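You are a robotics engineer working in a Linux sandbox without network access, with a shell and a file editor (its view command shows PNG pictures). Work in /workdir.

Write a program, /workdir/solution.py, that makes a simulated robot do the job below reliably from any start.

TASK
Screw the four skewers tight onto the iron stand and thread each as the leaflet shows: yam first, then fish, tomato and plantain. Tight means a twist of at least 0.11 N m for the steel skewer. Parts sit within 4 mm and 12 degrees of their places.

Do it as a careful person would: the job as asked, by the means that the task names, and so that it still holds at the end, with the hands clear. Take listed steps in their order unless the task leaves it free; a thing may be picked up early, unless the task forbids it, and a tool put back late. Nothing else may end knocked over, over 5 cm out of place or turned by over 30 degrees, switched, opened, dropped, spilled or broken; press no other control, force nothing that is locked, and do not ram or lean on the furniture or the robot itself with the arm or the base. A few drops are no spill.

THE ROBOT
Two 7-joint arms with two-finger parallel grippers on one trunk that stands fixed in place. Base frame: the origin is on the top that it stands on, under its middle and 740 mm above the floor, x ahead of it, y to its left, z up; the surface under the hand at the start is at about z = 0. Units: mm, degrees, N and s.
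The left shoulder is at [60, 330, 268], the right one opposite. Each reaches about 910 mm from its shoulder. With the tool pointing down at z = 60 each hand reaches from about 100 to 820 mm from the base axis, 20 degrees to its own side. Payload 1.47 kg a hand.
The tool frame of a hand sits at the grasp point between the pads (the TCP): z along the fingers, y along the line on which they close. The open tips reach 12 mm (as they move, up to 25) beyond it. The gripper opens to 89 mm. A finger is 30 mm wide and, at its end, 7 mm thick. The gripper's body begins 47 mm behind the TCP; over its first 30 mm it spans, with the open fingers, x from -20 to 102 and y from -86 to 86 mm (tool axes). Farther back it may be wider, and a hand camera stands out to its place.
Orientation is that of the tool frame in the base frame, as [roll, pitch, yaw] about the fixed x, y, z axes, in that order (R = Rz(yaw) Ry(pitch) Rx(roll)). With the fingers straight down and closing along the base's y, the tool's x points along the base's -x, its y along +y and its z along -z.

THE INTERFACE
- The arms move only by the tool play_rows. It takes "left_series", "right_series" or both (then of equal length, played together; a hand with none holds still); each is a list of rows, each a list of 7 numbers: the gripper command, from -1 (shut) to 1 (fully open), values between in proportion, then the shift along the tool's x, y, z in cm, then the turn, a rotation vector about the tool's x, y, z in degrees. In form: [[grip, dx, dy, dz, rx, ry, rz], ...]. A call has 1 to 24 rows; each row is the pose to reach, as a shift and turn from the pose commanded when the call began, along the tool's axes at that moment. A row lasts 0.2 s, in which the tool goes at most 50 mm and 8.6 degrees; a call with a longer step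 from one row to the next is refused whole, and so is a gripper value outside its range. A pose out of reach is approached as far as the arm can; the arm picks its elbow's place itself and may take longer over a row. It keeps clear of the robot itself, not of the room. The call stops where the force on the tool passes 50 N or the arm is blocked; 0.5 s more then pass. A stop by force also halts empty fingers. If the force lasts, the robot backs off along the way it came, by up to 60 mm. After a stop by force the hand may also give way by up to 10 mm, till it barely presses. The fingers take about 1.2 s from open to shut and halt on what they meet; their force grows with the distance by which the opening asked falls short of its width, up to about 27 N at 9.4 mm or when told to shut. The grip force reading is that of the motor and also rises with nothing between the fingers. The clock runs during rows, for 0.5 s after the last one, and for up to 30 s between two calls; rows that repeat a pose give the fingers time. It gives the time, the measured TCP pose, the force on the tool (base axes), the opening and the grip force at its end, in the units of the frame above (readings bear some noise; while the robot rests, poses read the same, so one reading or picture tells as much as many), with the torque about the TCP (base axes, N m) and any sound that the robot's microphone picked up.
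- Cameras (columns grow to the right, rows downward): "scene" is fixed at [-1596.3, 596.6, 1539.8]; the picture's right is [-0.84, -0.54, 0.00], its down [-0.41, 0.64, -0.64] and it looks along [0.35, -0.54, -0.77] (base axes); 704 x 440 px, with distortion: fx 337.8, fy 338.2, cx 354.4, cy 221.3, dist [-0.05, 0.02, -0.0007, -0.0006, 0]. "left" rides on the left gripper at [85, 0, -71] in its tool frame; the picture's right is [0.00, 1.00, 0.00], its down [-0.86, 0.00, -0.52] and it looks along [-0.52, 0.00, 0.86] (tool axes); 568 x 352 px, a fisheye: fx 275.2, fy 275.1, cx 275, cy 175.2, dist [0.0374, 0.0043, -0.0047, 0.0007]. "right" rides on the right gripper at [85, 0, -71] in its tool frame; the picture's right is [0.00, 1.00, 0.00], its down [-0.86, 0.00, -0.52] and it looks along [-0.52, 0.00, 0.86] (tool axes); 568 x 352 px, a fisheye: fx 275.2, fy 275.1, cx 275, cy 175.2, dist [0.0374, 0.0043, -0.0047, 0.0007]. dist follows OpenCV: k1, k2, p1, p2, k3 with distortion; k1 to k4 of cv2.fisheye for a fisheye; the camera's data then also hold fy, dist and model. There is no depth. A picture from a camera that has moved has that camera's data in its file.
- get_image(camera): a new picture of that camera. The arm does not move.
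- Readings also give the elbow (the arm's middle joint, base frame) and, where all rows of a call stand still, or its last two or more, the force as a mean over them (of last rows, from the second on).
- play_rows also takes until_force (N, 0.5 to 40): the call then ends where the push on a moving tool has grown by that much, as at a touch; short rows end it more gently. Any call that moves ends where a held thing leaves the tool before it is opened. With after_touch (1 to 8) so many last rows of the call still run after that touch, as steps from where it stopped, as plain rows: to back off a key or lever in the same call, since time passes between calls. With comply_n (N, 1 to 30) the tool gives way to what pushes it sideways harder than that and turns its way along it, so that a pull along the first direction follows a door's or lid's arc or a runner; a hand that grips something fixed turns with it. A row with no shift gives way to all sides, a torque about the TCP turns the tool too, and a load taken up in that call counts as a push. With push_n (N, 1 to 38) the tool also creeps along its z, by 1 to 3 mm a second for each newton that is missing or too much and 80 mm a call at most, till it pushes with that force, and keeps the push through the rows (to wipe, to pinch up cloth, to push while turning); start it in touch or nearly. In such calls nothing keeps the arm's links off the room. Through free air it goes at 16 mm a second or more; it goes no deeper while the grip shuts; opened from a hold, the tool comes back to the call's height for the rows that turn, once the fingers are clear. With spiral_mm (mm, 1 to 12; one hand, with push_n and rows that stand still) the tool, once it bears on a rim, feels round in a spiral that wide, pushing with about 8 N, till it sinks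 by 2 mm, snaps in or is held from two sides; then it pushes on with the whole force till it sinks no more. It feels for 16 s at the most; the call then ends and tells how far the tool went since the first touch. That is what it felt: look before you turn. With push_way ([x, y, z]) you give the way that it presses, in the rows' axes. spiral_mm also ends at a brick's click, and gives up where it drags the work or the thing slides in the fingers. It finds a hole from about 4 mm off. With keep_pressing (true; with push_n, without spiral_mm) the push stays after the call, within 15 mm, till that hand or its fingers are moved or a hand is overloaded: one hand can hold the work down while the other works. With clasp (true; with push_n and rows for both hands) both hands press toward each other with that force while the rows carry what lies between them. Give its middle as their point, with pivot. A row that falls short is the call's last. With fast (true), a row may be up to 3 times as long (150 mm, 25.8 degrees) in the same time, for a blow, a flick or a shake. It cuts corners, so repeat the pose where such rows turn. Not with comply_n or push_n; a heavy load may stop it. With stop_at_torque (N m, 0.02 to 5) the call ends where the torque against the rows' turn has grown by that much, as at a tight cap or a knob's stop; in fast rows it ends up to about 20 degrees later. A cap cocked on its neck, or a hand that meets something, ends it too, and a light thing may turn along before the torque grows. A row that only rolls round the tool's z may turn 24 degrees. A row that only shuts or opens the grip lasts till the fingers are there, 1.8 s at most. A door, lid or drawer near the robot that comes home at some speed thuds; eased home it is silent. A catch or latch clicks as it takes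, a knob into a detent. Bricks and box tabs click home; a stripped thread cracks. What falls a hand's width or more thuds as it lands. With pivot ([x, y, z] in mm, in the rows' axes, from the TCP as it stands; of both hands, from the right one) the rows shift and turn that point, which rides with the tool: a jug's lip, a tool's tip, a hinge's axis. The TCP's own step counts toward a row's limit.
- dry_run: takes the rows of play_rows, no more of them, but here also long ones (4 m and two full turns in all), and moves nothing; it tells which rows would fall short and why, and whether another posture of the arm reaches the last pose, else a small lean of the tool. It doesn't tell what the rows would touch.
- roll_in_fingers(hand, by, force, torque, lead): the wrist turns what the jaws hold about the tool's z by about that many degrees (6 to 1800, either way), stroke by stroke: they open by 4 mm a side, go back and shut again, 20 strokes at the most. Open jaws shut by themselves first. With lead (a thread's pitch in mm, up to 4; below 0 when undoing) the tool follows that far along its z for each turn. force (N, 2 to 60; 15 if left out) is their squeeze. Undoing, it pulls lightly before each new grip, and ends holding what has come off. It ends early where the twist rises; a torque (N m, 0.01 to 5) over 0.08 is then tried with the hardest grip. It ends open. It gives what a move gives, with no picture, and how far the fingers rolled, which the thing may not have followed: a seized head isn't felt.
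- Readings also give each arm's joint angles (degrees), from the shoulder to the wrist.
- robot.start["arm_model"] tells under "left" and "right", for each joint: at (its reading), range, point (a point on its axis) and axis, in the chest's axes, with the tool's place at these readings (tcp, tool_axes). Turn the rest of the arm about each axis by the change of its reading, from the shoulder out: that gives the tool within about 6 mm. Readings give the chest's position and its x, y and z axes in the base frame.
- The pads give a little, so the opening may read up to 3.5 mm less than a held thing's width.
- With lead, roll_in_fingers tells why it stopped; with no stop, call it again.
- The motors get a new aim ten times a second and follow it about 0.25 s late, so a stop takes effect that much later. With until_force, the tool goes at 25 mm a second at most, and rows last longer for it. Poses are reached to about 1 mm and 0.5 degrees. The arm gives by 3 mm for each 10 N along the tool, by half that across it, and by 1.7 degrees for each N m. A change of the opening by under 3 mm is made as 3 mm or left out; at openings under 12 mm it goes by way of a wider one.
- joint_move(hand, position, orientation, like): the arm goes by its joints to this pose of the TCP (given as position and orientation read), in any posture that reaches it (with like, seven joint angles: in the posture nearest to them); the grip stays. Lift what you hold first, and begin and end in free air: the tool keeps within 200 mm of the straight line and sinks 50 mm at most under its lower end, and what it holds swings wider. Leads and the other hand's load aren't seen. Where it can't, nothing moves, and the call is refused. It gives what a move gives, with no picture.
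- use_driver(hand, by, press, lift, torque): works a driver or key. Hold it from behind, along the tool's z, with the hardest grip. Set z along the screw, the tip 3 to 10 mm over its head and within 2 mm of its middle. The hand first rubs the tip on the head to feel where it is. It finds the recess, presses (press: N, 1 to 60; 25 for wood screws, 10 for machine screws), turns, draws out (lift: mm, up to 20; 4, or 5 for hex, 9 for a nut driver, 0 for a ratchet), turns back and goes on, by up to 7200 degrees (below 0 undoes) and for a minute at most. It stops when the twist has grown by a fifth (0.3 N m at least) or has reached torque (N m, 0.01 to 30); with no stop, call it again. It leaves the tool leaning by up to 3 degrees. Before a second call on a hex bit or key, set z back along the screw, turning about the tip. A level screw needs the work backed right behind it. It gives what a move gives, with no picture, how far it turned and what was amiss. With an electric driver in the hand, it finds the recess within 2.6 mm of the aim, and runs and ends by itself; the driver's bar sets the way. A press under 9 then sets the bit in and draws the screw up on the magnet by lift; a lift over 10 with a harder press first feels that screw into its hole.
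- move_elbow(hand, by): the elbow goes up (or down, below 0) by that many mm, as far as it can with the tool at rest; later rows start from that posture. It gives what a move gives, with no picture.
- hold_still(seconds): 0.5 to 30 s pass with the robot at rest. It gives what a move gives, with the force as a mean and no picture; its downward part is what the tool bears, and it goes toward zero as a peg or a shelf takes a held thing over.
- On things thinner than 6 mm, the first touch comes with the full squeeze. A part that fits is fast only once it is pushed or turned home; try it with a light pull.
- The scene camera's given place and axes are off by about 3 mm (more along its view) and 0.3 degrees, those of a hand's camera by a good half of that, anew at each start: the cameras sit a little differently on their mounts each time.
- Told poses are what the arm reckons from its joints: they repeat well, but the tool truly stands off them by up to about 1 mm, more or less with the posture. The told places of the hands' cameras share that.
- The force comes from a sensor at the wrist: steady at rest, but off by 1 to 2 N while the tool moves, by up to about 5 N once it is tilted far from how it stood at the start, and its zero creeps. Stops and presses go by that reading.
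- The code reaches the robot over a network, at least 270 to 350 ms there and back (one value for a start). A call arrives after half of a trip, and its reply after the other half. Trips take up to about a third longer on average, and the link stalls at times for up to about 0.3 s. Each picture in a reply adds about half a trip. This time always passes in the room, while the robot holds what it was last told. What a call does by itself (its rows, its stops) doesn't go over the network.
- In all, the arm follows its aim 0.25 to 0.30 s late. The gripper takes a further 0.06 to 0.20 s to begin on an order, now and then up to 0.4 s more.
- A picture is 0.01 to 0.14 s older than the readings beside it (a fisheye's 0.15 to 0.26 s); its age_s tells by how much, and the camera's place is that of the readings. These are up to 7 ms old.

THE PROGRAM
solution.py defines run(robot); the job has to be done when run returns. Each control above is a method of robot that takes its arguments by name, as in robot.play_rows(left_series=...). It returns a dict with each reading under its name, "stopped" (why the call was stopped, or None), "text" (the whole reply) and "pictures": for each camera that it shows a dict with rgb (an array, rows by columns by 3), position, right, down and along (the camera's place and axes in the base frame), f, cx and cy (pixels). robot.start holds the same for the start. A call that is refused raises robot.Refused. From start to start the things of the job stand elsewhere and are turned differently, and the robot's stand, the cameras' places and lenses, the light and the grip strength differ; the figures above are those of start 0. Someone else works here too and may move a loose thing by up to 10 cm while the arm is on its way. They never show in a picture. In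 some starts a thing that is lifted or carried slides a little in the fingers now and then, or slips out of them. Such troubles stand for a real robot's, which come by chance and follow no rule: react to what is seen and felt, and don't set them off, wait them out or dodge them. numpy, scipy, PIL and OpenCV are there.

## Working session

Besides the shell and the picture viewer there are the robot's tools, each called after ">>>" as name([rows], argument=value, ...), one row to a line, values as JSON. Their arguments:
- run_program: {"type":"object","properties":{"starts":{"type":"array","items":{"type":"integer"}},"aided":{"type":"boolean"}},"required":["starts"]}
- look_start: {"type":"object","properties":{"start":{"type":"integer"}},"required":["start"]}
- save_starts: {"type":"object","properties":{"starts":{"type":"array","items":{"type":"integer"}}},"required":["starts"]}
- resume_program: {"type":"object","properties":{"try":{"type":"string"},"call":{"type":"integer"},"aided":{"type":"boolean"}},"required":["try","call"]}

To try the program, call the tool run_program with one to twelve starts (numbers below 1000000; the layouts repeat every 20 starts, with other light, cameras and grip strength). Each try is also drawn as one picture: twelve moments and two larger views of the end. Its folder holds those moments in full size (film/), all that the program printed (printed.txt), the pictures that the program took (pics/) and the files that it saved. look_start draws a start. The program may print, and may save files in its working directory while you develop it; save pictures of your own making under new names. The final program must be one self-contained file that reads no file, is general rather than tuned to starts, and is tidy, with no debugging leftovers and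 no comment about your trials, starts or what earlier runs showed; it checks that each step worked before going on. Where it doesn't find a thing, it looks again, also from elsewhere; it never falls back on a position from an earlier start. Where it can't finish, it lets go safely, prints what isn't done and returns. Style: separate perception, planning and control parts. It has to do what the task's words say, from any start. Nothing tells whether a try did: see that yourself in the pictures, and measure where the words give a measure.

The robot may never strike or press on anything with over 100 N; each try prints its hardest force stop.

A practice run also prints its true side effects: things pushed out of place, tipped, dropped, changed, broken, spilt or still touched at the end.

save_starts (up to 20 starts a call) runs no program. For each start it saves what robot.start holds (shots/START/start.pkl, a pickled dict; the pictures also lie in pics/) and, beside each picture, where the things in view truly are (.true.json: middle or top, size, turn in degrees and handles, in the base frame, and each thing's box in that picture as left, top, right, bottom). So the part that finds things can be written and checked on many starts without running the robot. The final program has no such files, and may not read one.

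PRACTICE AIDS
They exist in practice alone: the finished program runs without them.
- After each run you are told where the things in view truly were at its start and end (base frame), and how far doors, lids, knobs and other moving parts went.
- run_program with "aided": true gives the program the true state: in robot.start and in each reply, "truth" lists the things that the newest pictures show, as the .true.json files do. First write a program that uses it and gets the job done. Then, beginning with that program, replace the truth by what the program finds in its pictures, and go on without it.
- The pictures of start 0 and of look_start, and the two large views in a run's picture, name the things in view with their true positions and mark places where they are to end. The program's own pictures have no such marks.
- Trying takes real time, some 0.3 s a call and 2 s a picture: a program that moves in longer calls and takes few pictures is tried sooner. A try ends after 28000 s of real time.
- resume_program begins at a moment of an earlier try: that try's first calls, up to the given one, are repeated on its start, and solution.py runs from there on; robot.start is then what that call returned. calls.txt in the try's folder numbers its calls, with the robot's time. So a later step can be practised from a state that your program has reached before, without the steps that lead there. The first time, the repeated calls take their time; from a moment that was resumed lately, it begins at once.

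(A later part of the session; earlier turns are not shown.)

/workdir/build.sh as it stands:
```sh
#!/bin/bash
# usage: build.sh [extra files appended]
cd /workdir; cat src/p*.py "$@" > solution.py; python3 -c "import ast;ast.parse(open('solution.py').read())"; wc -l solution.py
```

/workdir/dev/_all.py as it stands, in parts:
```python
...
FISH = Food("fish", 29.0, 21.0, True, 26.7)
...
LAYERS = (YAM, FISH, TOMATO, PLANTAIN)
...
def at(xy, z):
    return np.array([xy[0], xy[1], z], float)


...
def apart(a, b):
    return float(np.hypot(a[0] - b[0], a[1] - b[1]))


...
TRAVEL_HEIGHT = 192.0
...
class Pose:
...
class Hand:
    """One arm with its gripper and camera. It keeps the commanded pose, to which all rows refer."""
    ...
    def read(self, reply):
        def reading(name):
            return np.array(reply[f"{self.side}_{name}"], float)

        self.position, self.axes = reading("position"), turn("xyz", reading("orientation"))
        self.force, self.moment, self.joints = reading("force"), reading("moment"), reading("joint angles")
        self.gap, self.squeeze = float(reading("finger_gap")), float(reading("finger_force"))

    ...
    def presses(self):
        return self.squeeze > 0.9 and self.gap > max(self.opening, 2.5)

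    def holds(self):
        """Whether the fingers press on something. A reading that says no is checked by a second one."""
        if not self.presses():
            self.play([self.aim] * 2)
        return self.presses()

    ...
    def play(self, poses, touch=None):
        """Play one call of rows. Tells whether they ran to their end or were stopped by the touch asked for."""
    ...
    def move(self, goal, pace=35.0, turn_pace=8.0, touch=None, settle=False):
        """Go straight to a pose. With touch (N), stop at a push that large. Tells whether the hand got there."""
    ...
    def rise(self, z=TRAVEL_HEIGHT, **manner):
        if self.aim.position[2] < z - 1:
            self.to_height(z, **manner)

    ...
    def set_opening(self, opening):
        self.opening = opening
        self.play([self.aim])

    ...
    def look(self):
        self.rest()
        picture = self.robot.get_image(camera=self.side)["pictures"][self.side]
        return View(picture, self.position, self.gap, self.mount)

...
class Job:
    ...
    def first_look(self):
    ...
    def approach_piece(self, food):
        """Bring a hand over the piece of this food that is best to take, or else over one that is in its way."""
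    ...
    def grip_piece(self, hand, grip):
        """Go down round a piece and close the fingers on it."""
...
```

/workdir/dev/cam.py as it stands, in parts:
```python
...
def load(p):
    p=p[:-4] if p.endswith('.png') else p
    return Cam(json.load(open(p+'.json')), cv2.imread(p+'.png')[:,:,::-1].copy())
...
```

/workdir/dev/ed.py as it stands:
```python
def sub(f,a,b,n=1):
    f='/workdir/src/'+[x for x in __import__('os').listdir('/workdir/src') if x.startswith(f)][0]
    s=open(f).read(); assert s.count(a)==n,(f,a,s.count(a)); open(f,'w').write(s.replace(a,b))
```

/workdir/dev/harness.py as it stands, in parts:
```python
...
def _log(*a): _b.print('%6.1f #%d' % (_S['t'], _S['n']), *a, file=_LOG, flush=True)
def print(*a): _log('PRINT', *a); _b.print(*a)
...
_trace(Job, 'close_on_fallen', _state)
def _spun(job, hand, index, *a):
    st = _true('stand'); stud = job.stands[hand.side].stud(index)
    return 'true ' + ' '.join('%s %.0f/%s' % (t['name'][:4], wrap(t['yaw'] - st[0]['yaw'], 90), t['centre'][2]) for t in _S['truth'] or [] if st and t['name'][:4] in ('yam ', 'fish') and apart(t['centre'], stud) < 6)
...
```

```bash
cd /workdir; for s in 526 527 535; do echo $s; grep "spin_of\|squeezed\|turned\|PRINT\|STOP" runs/047_start$s/log.txt | sed 's/pos \[[^]]*\]//; s/ q \[.*//' | cut -c1-110; done
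```

```text
526
 664.8 #334 spin_of (left, 2) -> 17.25 true yam  20/43.0
 689.4 #347 squeezed  F [0.1 0.2 0.3] gap 29.1 sq 21.0
 690.3 #348 STOP stopped in row 1 (left hand): the held thing left the tool; the commanded pose is now the mea
 695.4 #351 PRINT Setback: the left hand stopped in row 1 (left hand): the held thing left the tool; the comma
 723.2 #366 spin_of (left, 2) -> 15.50 true yam  18/43.0
 744.8 #377 squeezed  F [-0.2  0.   0.3] gap 30.4 sq 1.2
 747.0 #378 turned  F [ 0.   0.  -0.1] gap 30.4 sq 0.9
 753.2 #383 spin_of (left, 2) -> 3.75 true yam  3/43.0
 786.5 #402 spin_of (left, 3) -> -12.75 true yam  -16/43.0
 819.5 #416 squeezed  F [-0.2  0.4  0.1] gap 30.8 sq 1.1
 821.7 #417 turned  F [-0.4  0.6 -0.4] gap 30.8 sq 1.7
 834.7 #424 spin_of (right, 3) -> -0.75 true yam  0/43.0
 871.4 #445 spin_of (left, 1) -> 21.75 true yam  26/43.0
 898.4 #458 squeezed  F [-1.1  0.2  0.1] gap 31.6 sq 11.7
 900.6 #459 turned  F [-1.2 -0.1 -0.2] gap 32.0 sq 4.6
 907.0 #464 spin_of (right, 1) -> 12.75 true yam  13/43.0
 928.4 #475 squeezed  F [-0.9  0.  -0.2] gap 30.8 sq 1.4
 930.5 #476 turned  F [-0.8  0.1 -0.2] gap 30.8 sq 1.1
 937.0 #481 spin_of (right, 1) -> 0.75 true yam  0/43.0
 973.7 #502 spin_of (left, 0) -> -12.75 true yam  -13/43.0
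1007.2 #519 squeezed  F [-1.4  0.1 -0.2] gap 30.4 sq 2.1
1009.3 #520 turned  F [-1.4 -0.1 -0.6] gap 30.4 sq 1.2
1015.9 #525 spin_of (right, 0) -> -2.00 true yam  0/43.0
1058.2 #550 spin_of (right, 2) -> -11.25 true yam  3/43.0 fish -15/65.0
1084.6 #563 squeezed  F [ 0.6 -0.1  0.7] gap 28.8 sq 0.1
1085.5 #564 STOP stopped in row 1 (left hand): the held thing left the tool; the commanded pose is now the mea
1090.7 #567 PRINT Setback: the left hand stopped in row 1 (left hand): the held thing left the tool; the comma
1118.4 #582 spin_of (left, 2) -> -8.25 true yam  3/43.0 fish -11/65.0
1157.3 #604 spin_of (right, 3) -> 14.25 true yam  0/43.0 fish 25/65.0
1181.5 #615 squeezed  F [-0.9  0.3 -0.3] gap 29.6 sq 6.0
1183.7 #616 turned  F [-0.9  0.7 -0.4] gap 30.0 sq 5.3
1198.2 #624 spin_of (right, 3) -> 5.25 true yam  0/43.0 fish 12/65.0
1230.5 #644 spin_of (right, 1) -> -15.75 true yam  0/43.0 fish -22/65.0
1250.8 #655 squeezed  F [-1.2  0.4 -0.3] gap 29.6 sq 3.4
1253.0 #656 turned  F [-1.3  0.6 -0.9] gap 29.6 sq 3.4
1259.1 #661 spin_of (right, 1) -> -6.75 true yam  0/43.0 fish -8/65.0
1316.1 #693 spin_of (right, 0) -> 9.75 true yam  0/43.0 fish 14/65.0
1336.6 #704 squeezed  F [-1.3  0.4 -0.7] gap 27.6 sq 23.4
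1337.6 #705 STOP stopped in row 1 (right hand): the held thing left the tool; the commanded pose is now the me
1342.5 #708 PRINT Setback: the right hand stopped in row 1 (right hand): the held thing left the tool; the com
1363.9 #721 spin_of (left, 0) -> 6.75 true yam  0/43.0 fish 11/65.0
1370.1 #723 PRINT Not done: skewer 1 lacks tomato, plantain; skewer 2 lacks tomato, plantain; skewer 3 lacks t
527
 623.4 #309 spin_of (left, 2) -> 13.50 true yam  14/43.0
 644.3 #320 squeezed  F [-0.7 -0.9  0.4] gap 30.8 sq 0.5
 646.4 #321 turned  F [ 0.1 -0.9  0.1] gap 30.8 sq 0.7
 652.9 #326 spin_of (left, 2) -> 3.00 true yam  1/43.0
 684.6 #345 spin_of (left, 3) -> -4.50 true yam  -7/43.0
 716.4 #364 spin_of (left, 1) -> 12.00 true yam  12/43.0
 744.4 #378 squeezed  F [-0.7 -0.4 -0.3] gap 30.8 sq 1.4
 746.3 #379 turned  F [-0.8 -0.5 -0.5] gap 30.8 sq 1.2
 752.9 #384 spin_of (right, 1) -> 1.50 true yam  1/43.0
 807.2 #414 spin_of (left, 0) -> -9.00 true yam  -12/43.0
 861.6 #446 spin_of (right, 2) -> -4.50 true yam  1/43.0 fish -14/65.0
 866.0 #449 PRINT A part is no longer where it was seen; looking for it again.
 910.2 #478 spin_of (right, 3) -> 15.00 true yam  -7/43.0 fish 22/65.0
 937.4 #492 squeezed  F [-0.7 -0.1 -0.6] gap 30.0 sq 3.0
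 939.4 #493 turned  F [-0.6 -0.1 -0.5] gap 30.0 sq 2.0
 945.8 #498 spin_of (left, 3) -> 13.50 true yam  -7/43.0 fish 9/65.0
 965.8 #509 squeezed  F [-0.8 -0.2 -0.2] gap 29.3 sq 2.0
 968.5 #510 turned  F [-0.8  0.1  0.7] gap 28.8 sq 1.5
 975.0 #515 spin_of (left, 3) -> 9.00 true yam  -7/43.0 fish 1/65.0
1041.7 #553 spin_of (right, 1) -> -9.00 true yam  1/43.0 fish -17/65.0
1102.7 #591 spin_of (right, 0) -> 10.50 true fish 14/65.0 yam  -12/43.0
1124.0 #603 squeezed  F [ 0.9 -0.3 -0.3] gap 28.8 sq 1.9
1125.8 #604 turned  F [ 1.9 -0.2 -0.9] gap 28.4 sq 1.5
1132.0 #609 spin_of (right, 0) -> -0.25 true fish 1/65.0 yam  -12/43.0
1137.3 #611 PRINT Not done: skewer 1 lacks tomato, plantain; skewer 2 lacks tomato, plantain; skewer 3 lacks t
535
 696.9 #338 spin_of (left, 2) -> 15.75 true yam  20/43.0
 732.2 #353 squeezed  F [ 0.1 -0.2 -0.4] gap 31.2 sq 2.0
 734.4 #354 turned  F [ 0.1 -0.3 -0.3] gap 31.2 sq 1.9
 745.3 #359 spin_of (right, 2) -> 5.25 true yam  5/43.0
 783.2 #380 spin_of (left, 3) -> -12.75 true yam  -15/43.0
 819.8 #396 squeezed  F [ 0.1 -0.2  0. ] gap 30.8 sq 2.0
 821.9 #397 turned  F [ 0.  -0.4 -0.6] gap 30.8 sq 1.8
 834.7 #403 spin_of (right, 3) -> -2.25 true yam  -1/43.0
 872.0 #424 spin_of (left, 1) -> 26.25 true yam  26/43.0
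 901.8 #438 squeezed  F [-0.4 -0.3 -0.1] gap 31.9 sq 3.1
 904.0 #439 turned  F [-0.4 -0.3 -0.4] gap 31.9 sq 2.9
 910.4 #444 spin_of (right, 1) -> 11.25 true yam  13/43.0
 935.4 #457 squeezed  F [-0.3 -0.3 -0.1] gap 30.8 sq 0.1
 937.3 #458 turned  F [-0.4 -0.2 -0.6] gap 30.8 sq 0.5
 944.1 #463 spin_of (right, 1) -> 2.25 true yam  1/43.0
 981.6 #484 spin_of (left, 0) -> -12.75 true yam  -12/43.0
1012.2 #499 squeezed  F [-0.7  0.1 -0.2] gap 30.8 sq 1.2
1014.4 #500 turned  F [-0.6  0.  -0.4] gap 30.8 sq 1.6
1022.7 #505 spin_of (right, 0) -> -0.75 true yam  0/43.0
1065.0 #530 spin_of (right, 2) -> -8.25 true yam  5/43.0 fish -12/65.0
1102.0 #552 spin_of (right, 3) -> 12.75 true yam  -1/43.0 fish 25/65.0
1127.6 #564 squeezed  F [0.2 0.1 0.1] gap 30.0 sq 3.3
1129.8 #565 turned  F [ 0.1 -0.2 -0.3] gap 30.0 sq 3.4
1142.5 #571 spin_of (right, 3) -> 2.00 true yam  -1/43.0 fish 11/65.0
1178.7 #593 spin_of (right, 1) -> -16.00 true yam  1/43.0 fish -20/65.0
1201.2 #605 squeezed  F [-0.6 -0.2 -0.2] gap 29.5 sq 3.1
1203.5 #606 turned  F [-0.5 -0.1 -0.1] gap 29.5 sq 3.2
1210.0 #611 spin_of (right, 1) -> -7.00 true yam  1/43.0 fish -7/65.0
1271.4 #645 spin_of (right, 0) -> 9.50 true yam  0/43.0 fish 15/65.0
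1293.6 #657 squeezed  F [-0.5 -0.3  0.1] gap 29.2 sq 2.5
1295.4 #658 turned  F [-0.5 -0.4 -0.4] gap 29.2 sq 2.8
1302.0 #663 spin_of (right, 0) -> -1.00 true yam  0/43.0 fish 4/65.0
1307.6 #665 PRINT Not done: skewer 1 lacks tomato, plantain; skewer 2 lacks tomato, plantain; skewer 3 lacks t
```

```bash
cd /workdir; cat runs/0{21,25,32,36,39,46,47}_*/log.txt | grep "grip_piece\|lower_over_tip" | sed 's/.*#[0-9]* \([a-z_]*\).* gap \([0-9.]*\) sq \([0-9.]*\).*/\1 \3/' | awk '{b=int($2); h[$1" "b]++} END{for(k in h) print k, h[k]}' | sort -k1,1 -k2,2n | tr '\n' ';'; echo; sed -n '343,349p;700,706p' runs/047_start526/calls.txt; grep -A3 -B3 "#347 \|#704 " runs/047_start526/log.txt | cut -c1-200; ls runs/047_start526
```

```text
grip_piece 2 1;grip_piece 3 117;grip_piece 4 262;grip_piece 5 273;grip_piece 6 99;grip_piece 7 18;grip_piece 8 6;grip_piece 9 5;grip_piece 10 3;grip_piece 11 1;grip_piece 13 1;lower_over_tip 2 2;lower_over_tip 3 104;lower_over_tip 4 249;lower_over_tip 5 244;lower_over_tip 6 91;lower_over_tip 7 18;lower_over_tip 8 5;
343 682.8 s play_rows
344 684.4 s play_rows
345 686.3 s play_rows
346 687.6 s play_rows
347 689.4 s play_rows
348 690.3 s play_rows
349 691.6 s play_rows
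700 1330.4 s play_rows
701 1331.7 s play_rows
702 1333.7 s play_rows
703 1335.0 s play_rows
704 1336.6 s play_rows
705 1337.6 s play_rows
706 1339.4 s play_rows
 662.5 #332 sits_on_skewer (left, 2, yam) -> True 
 664.8 #334 spin_of (left, 2) -> 17.25 true yam  20/43.0
 672.7 #338 sight_stand (left) -> None [ 297.2 -202.5] -0.50 err [-0.8  0.5] 0.5
 689.4 #347 squeezed pos [ 260.5 -254.2   60.5] F [0.1 0.2 0.3] gap 29.1 sq 21.0 q [ 65  55  12  60 -11  82  -1]
 690.3 #348 STOP stopped in row 1 (left hand): the held thing left the tool; the commanded pose is now the measured one
 695.4 #351 PRINT Setback: the left hand stopped in row 1 (left hand): the held thing left the tool; the commanded pose is now the measured one.
 709.6 #359 survey (right) -> None 15: (fish@[ 248.1 -361.6]/0 q1.36, fish@[ 306.2 -361.5]/0 q1.58, fish@[ 364.3 -361.5]/0 q1.60, fish@[ 422.3 -361.6]/3 q1.58, plantain@[322.4  37.3]/0 q1.88, plantain
--
1313.8 #691 sits_on_skewer (right, 0, fish) -> True 
1316.1 #693 spin_of (right, 0) -> 9.75 true yam  0/43.0 fish 14/65.0
1324.0 #697 sight_stand (right) -> None [ 298.1 -203. ] -0.75 err [0.1 0. ] 0.2
1336.6 #704 squeezed pos [ 335.4 -152.1   83.2] F [-1.3  0.4 -0.7] gap 27.6 sq 23.4 q [ 39  -6   1 150 -19  46 -45]
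1337.6 #705 STOP stopped in row 1 (right hand): the held thing left the tool; the commanded pose is now the measured one
1342.5 #708 PRINT Setback: the right hand stopped in row 1 (right hand): the held thing left the tool; the commanded pose is now the measured one.
1350.9 #714 survey (right) -> None 8: (plantain@[321.3  96. ]/0 q1.95, plantain@[321.5  38. ]/0 q1.87, plantain@[321.5 154.8]/0 q1.90, plantain@[324.9 -36.6]/0 q1.95, tomato@[ 247.4 -428.2]/0 q1.98, t
calls.txt
film
film.png
log.txt
meta.json
pics
printed.txt
solution.py
```

```bash
cd /workdir; cat runs/0{21,25,32,36,39,46,47}_*/log.txt | grep "grip_piece" | sed 's/.*Grip(\([a-z]*\)@[^/]*\/\([-0-9]*\) .* gap \([0-9.]*\) sq \([0-9.]*\).*/\1 \2 \3 \4/' | awk '$4>=7' | sort | tr '\n' ';'; cat > dev/x11.py <<'EOF'


# practice: does the food dent?
def _work(job):
    job.first_look()
    for food in LAYERS:
        hand, grip = job.approach_piece(food)
        job.grip_piece(hand, grip)
        out = []
        def probe(tag):
            for _ in range(2):
                hand.set_opening(food.width + 7); hand.set_opening(food.gentle_opening); hand.play([hand.aim] * 3)
                out.append('%s %.1f/%.1f' % (tag, hand.gap, hand.squeeze))
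        probe('before'); hand.look()
        for short in (1.5, 3.0, 30.0):
            hand.set_opening(food.width + 7); hand.set_opening(max(food.gentle_opening - short, 0)); hand.play([hand.aim] * 10)
            out.append('SQUEEZE %.1f/%.1f' % (hand.gap, hand.squeeze)); probe('after')
        hand.set_opening(food.width + 12); hand.look(); del job.taken_at[hand.side]; hand.rise()
        print(food.name, ' '.join(out), [t['size'] for t in _S['truth'] if apart(t['centre'], grip.thing.place) < 8])
Job.work = _work
Job.undone = lambda job: []
EOF
./build.sh dev/harness.py dev/x11.py
```

```text
fish -12 28.6 7.6;fish -3 28.4 7.3;fish -3 28.5 7.3;fish -3 28.9 7.1;fish -3 30.9 10.6;fish -6 28.5 7.9;fish -6 30.7 13.5;fish 0 28.5 7.4;fish 0 28.8 7.3;fish 0 30.7 8.4;fish 0 30.8 10.9;fish 0 30.8 11.0;fish 0 30.8 8.8;fish 0 30.8 9.1;fish 3 28.5 7.0;fish 3 28.7 8.3;plantain 0 31.2 10.9;plantain 0 31.7 7.0;plantain 0 31.7 8.1;plantain 0 31.7 9.9;tomato 0 27.6 7.3;tomato 0 27.8 9.6;yam 0 29.5 9.4;yam 0 29.6 7.6;yam 3 29.9 7.3;yam 3 30.0 7.1;yam 3 30.0 7.2;yam 3 30.0 7.6;yam 3 30.0 7.8;yam 3 30.4 7.4;yam 6 30.3 8.4;yam 6 30.3 9.4;yam 6 30.4 8.4;yam 6 30.7 7.2;1805 solution.py
```

>>> run_program(starts=[521], aided=true)

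```text
start 521: the program ran to its end; ended at 411 s after 245 calls; force stops 0; side effects: roast yam3 broken; roast tomato3 broken; roast plantain3 broken; picture: runs/048_start521/film.png
truly, at the start (base frame, mm): iron skewer stand middle [351.0, -168.0, 13.0], turned -90.0 degrees; yam chunk middle [259.0, 152.0, 15.0], turned -90.0 degrees; fish chunk middle [248.0, -362.0, 15.0], turned -90.0 degrees; cherry tomato middle [248.0, -428.0, 17.0], turned -90.0 degrees; plantain chunk middle [323.0, 152.0, 14.0], turned -90.0 degrees; yam chunk middle [259.0, 94.0, 15.0], turned -90.0 degrees; fish chunk middle [306.0, -362.0, 15.0], turned -90.0 degrees; cherry tomato middle [306.0, -428.0, 17.0], turned -90.0 degrees; plantain chunk middle [323.0, 94.0, 14.0], turned -90.0 degrees; yam chunk middle [259.0, 36.0, 15.0], turned -90.0 degrees; fish chunk middle [364.0, -362.0, 15.0], turned -90.0 degrees; cherry tomato middle [364.0, -428.0, 17.0], turned -90.0 degrees; plantain chunk middle [323.0, 36.0, 14.0], turned -90.0 degrees; yam chunk middle [259.0, -22.0, 15.0], turned -90.0 degrees; fish chunk middle [422.0, -362.0, 15.0], turned -90.0 degrees; cherry tomato middle [422.0, -428.0, 17.0], turned -90.0 degrees
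truly, at the end (base frame, mm): iron skewer stand middle [351.0, -168.0, 13.0], turned -90.0 degrees; yam chunk middle [259.0, 152.0, 15.0], turned -90.0 degrees; fish chunk middle [248.0, -362.0, 15.0], turned -90.0 degrees; cherry tomato middle [248.0, -428.0, 17.0], turned -90.0 degrees; plantain chunk middle [323.0, 152.0, 14.0], turned -90.0 degrees; yam chunk middle [259.0, 94.0, 15.0], turned -90.0 degrees; fish chunk middle [306.0, -362.0, 15.0], turned -90.0 degrees; cherry tomato middle [306.0, -428.0, 17.0], turned -90.0 degrees; plantain chunk middle [323.0, 94.0, 14.0], turned -90.0 degrees; yam chunk middle [259.0, 36.0, 15.0], turned -90.0 degrees; fish chunk middle [364.0, -362.0, 15.0], turned -90.0 degrees; cherry tomato middle [364.0, -428.0, 17.0], turned -90.0 degrees; plantain chunk middle [323.0, 36.0, 14.0], turned -90.0 degrees; yam chunk middle [259.0, -22.0, 15.0], turned -90.0 degrees; fish chunk middle [422.0, -362.0, 15.0], turned -88.0 degrees; cherry tomato middle [422.0, -428.0, 17.0], turned -90.0 degrees
yam before 30.0/4.9 before 30.0/5.3 SQUEEZE 29.5/7.2 after 30.0/4.6 after 30.0/4.9 SQUEEZE 29.3/12.1 after 30.0/5.3 after 30.0/5.8 SQUEEZE 25.6/27.6 after 27.6/0.1 after 27.6/0.0 [[31.0, 31.0, 22.0]]
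fish before 28.4/6.6 before 28.8/3.9 SQUEEZE 28.4/7.8 after 28.4/4.0 after 28.4/5.0 SQUEEZE 27.6/12.8 after 28.4/5.3 after 28.4/3.6 SQUEEZE 26.0/28.0 after 27.6/2.8 after 27.6/2.9 [[32.0, 29.0, 21.0]]
tomato before 28.0/4.9 before 28.4/3.5 SQUEEZE 27.6/7.7 after 28.4/4.8 after 28.0/4.9 SQUEEZE 27.6/10.3 after 28.0/5.1 after 28.4/3.7 SQUEEZE 20.9/28.3 after 25.6/0.0 after 25.6/0.1 [[30.0, 30.0, 25.0]]
plantain before 31.6/4.7 before 32.1/3.6 SQUEEZE 31.2/7.0 after 31.6/4.2 after 32.1/3.9 SQUEEZE 31.2/10.0 after 32.1/3.2 after 31.6/4.5 SQUEEZE 25.2/27.7 after 30.0/0.1 after 30.0/0.3 []
Done. The skewers took 0.00, 0.00, 0.00, 0.00 N m.
```

```bash
cd /workdir; ls pics | head -50; cat runs/0{21,25,32,36,39,46,47}_*/log.txt | grep "grip_piece.*Grip(fish" | sed 's/.* gap \([0-9.]*\) sq \([0-9.]*\).*/\1 \2/' | awk '$1>29.5' | sort | tr '\n' ';'; python3 - <<'EOF'
import json,glob
d=json.load(open(glob.glob('/workdir/shots/0/pics/*scene*.true.json')[0])); print([k for k in d]); print({k for t in d['things'] for k in t})
EOF
```

```text
a.png
all_right.png
all_scene.png
b.png
leaf_again.png
m1.png
m2.png
t.png
30.7 13.5;30.7 6.6;30.7 8.4;30.8 10.9;30.8 11.0;30.8 8.8;30.8 9.1;30.9 10.6;31.2 3.1;31.2 3.1;31.2 3.2;31.2 3.3;31.2 3.3;31.2 3.4;31.2 3.5;31.2 3.6;31.2 3.8;31.2 3.9;31.2 4.0;31.2 4.2;31.2 4.3;31.2 4.3;31.2 4.5;31.2 4.6;31.2 4.8;31.2 4.9;31.2 4.9;31.2 5.0;31.2 5.7;31.2 5.8;31.2 5.9;31.2 6.7;31.3 3.1;31.3 3.3;31.3 3.3;31.3 3.4;31.3 3.5;31.3 3.9;31.3 4.2;31.3 4.5;31.3 4.7;31.3 4.9;31.3 5.0;31.3 5.0;31.3 5.4;31.3 5.6;31.3 5.7;31.3 5.8;31.3 6.5;31.4 3.8;31.5 3.3;31.6 2.7;31.6 3.4;31.6 3.5;31.6 3.9;31.6 3.9;31.7 4.0;32.4 6.3;['time_s', 'things']
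{'yaw', 'foot_top_z', 'name', 'size', 'box', 'centre', 'tilt'}
```

View /workdir/start0/pics/000_right.png

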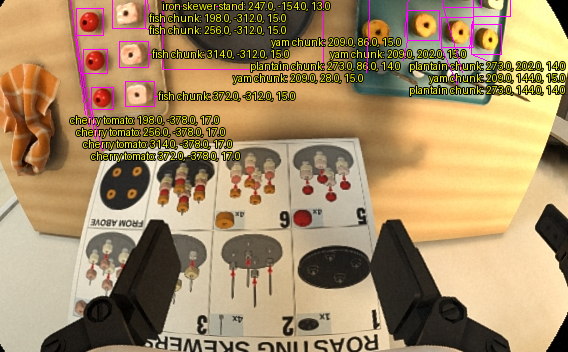

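View /workdir/pics/leaf_again.png

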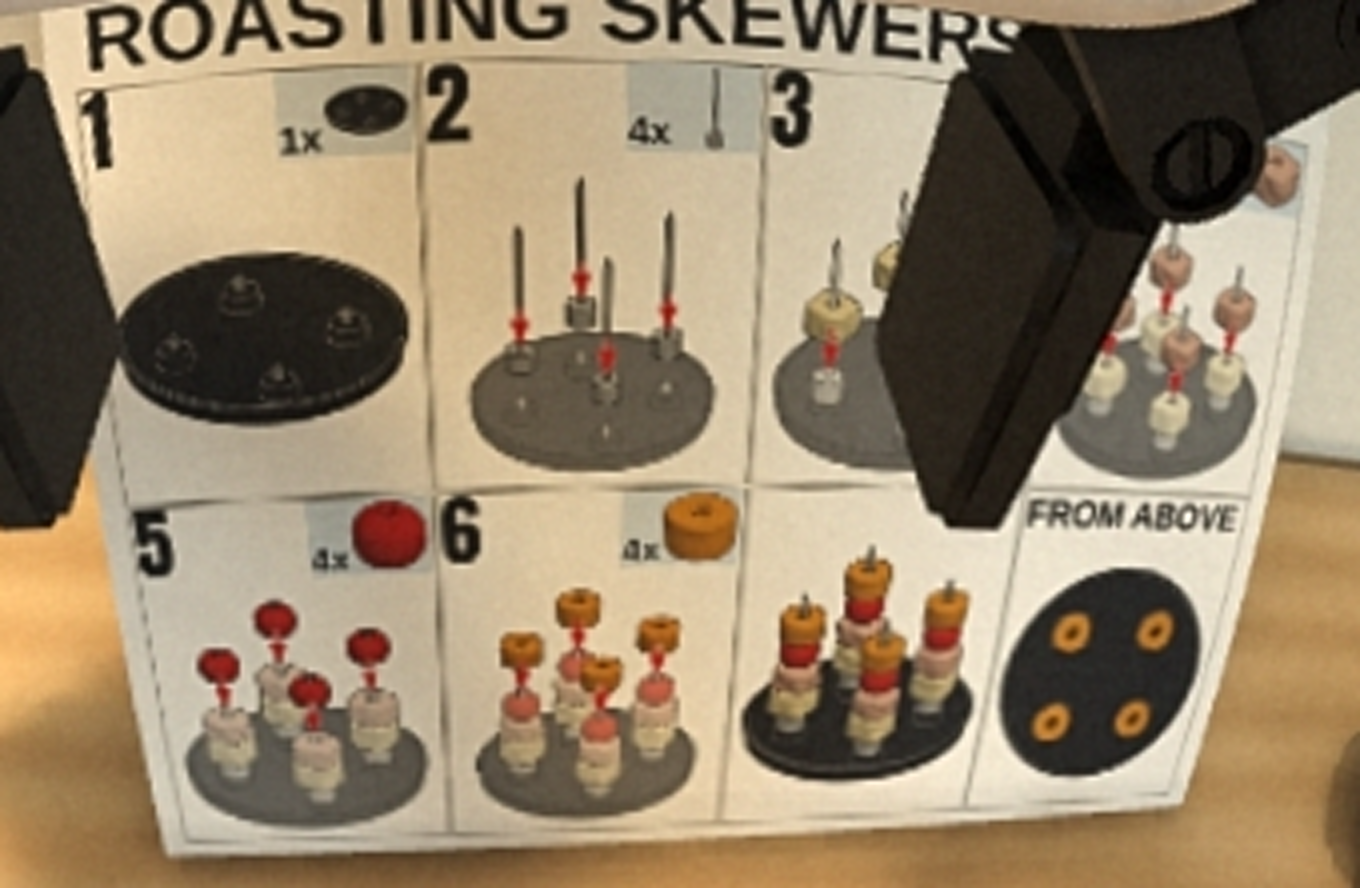

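```bash
cd /workdir; cp -r src dev/src_with_square; cp dev/src_before_square/* src/; cat > /tmp/e.py <<'EOF'
from ed import sub
sub('p6', '''                hand.set_opening(max(hand.opening, hand.gap + 10 * hand.holds()))
                hand.rise()
''', '''                hand.set_opening(max(hand.opening, hand.gap + 10 * hand.holds()))
                with suppress(Setback):  # A stretched arm gets no higher till its hand is upright.
                    hand.rise()
                hand.move(Pose(at(hand.aim.position, TRAVEL_HEIGHT), hand.aim.yaw))
''')
sub('p6', '''        """Close in steps till the pads press with a few newtons, which leaves no dent. Fish is wider one way."""
        for short in ([-3.2] if food is FISH else []) + [0.0, 0.7, 1.5]:
            if hand.opening - (food.gentle_opening - short) < 3:
                hand.set_opening(food.width + 4)
            hand.set_opening(food.gentle_opening - short)
            if hand.squeeze > 3.0:
                return
''', '''        """Close in steps till the pads press with a few newtons, which leaves no dent."""
        opening = food.gentle_opening + food.wider_by
        while opening > food.gentle_opening - 2:
            if hand.opening - opening < 3:  # The fingers make no smaller step.
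                hand.set_opening(food.width + 4)
            hand.set_opening(opening)
            if hand.squeeze > 3.0:
                return
            opening = opening - 0.75 if hand.presses() else min(opening - 0.75, food.gentle_opening)
''')
sub('p0', '''    gentle_opening: float
''', '''    gentle_opening: float
    wider_by: float = 0.0
''')
sub('p0', '''True, 26.7)''', '''True, 26.7, wider_by=3.2)''')
EOF
cd dev; PYTHONPATH=. python3 /tmp/e.py; cd ..
python3 - <<'EOF'
s=open('dev/harness.py').read(); i=s.index("def _spun(")
s=s[:i]+'''_so = Hand.set_opening
def _so2(hand, o):
    _so(hand, o)
    if _S['ctx'][-1:] == ['grip_piece']: _log('step %.1f gap %.1f sq %.1f' % (o, hand.gap, hand.squeeze))
Hand.set_opening = _so2
'''
open('dev/harness.py','w').write(s)
EOF
./build.sh dev/harness.py; awk 'length>120' src/*.py
```

```text
1709 solution.py
```

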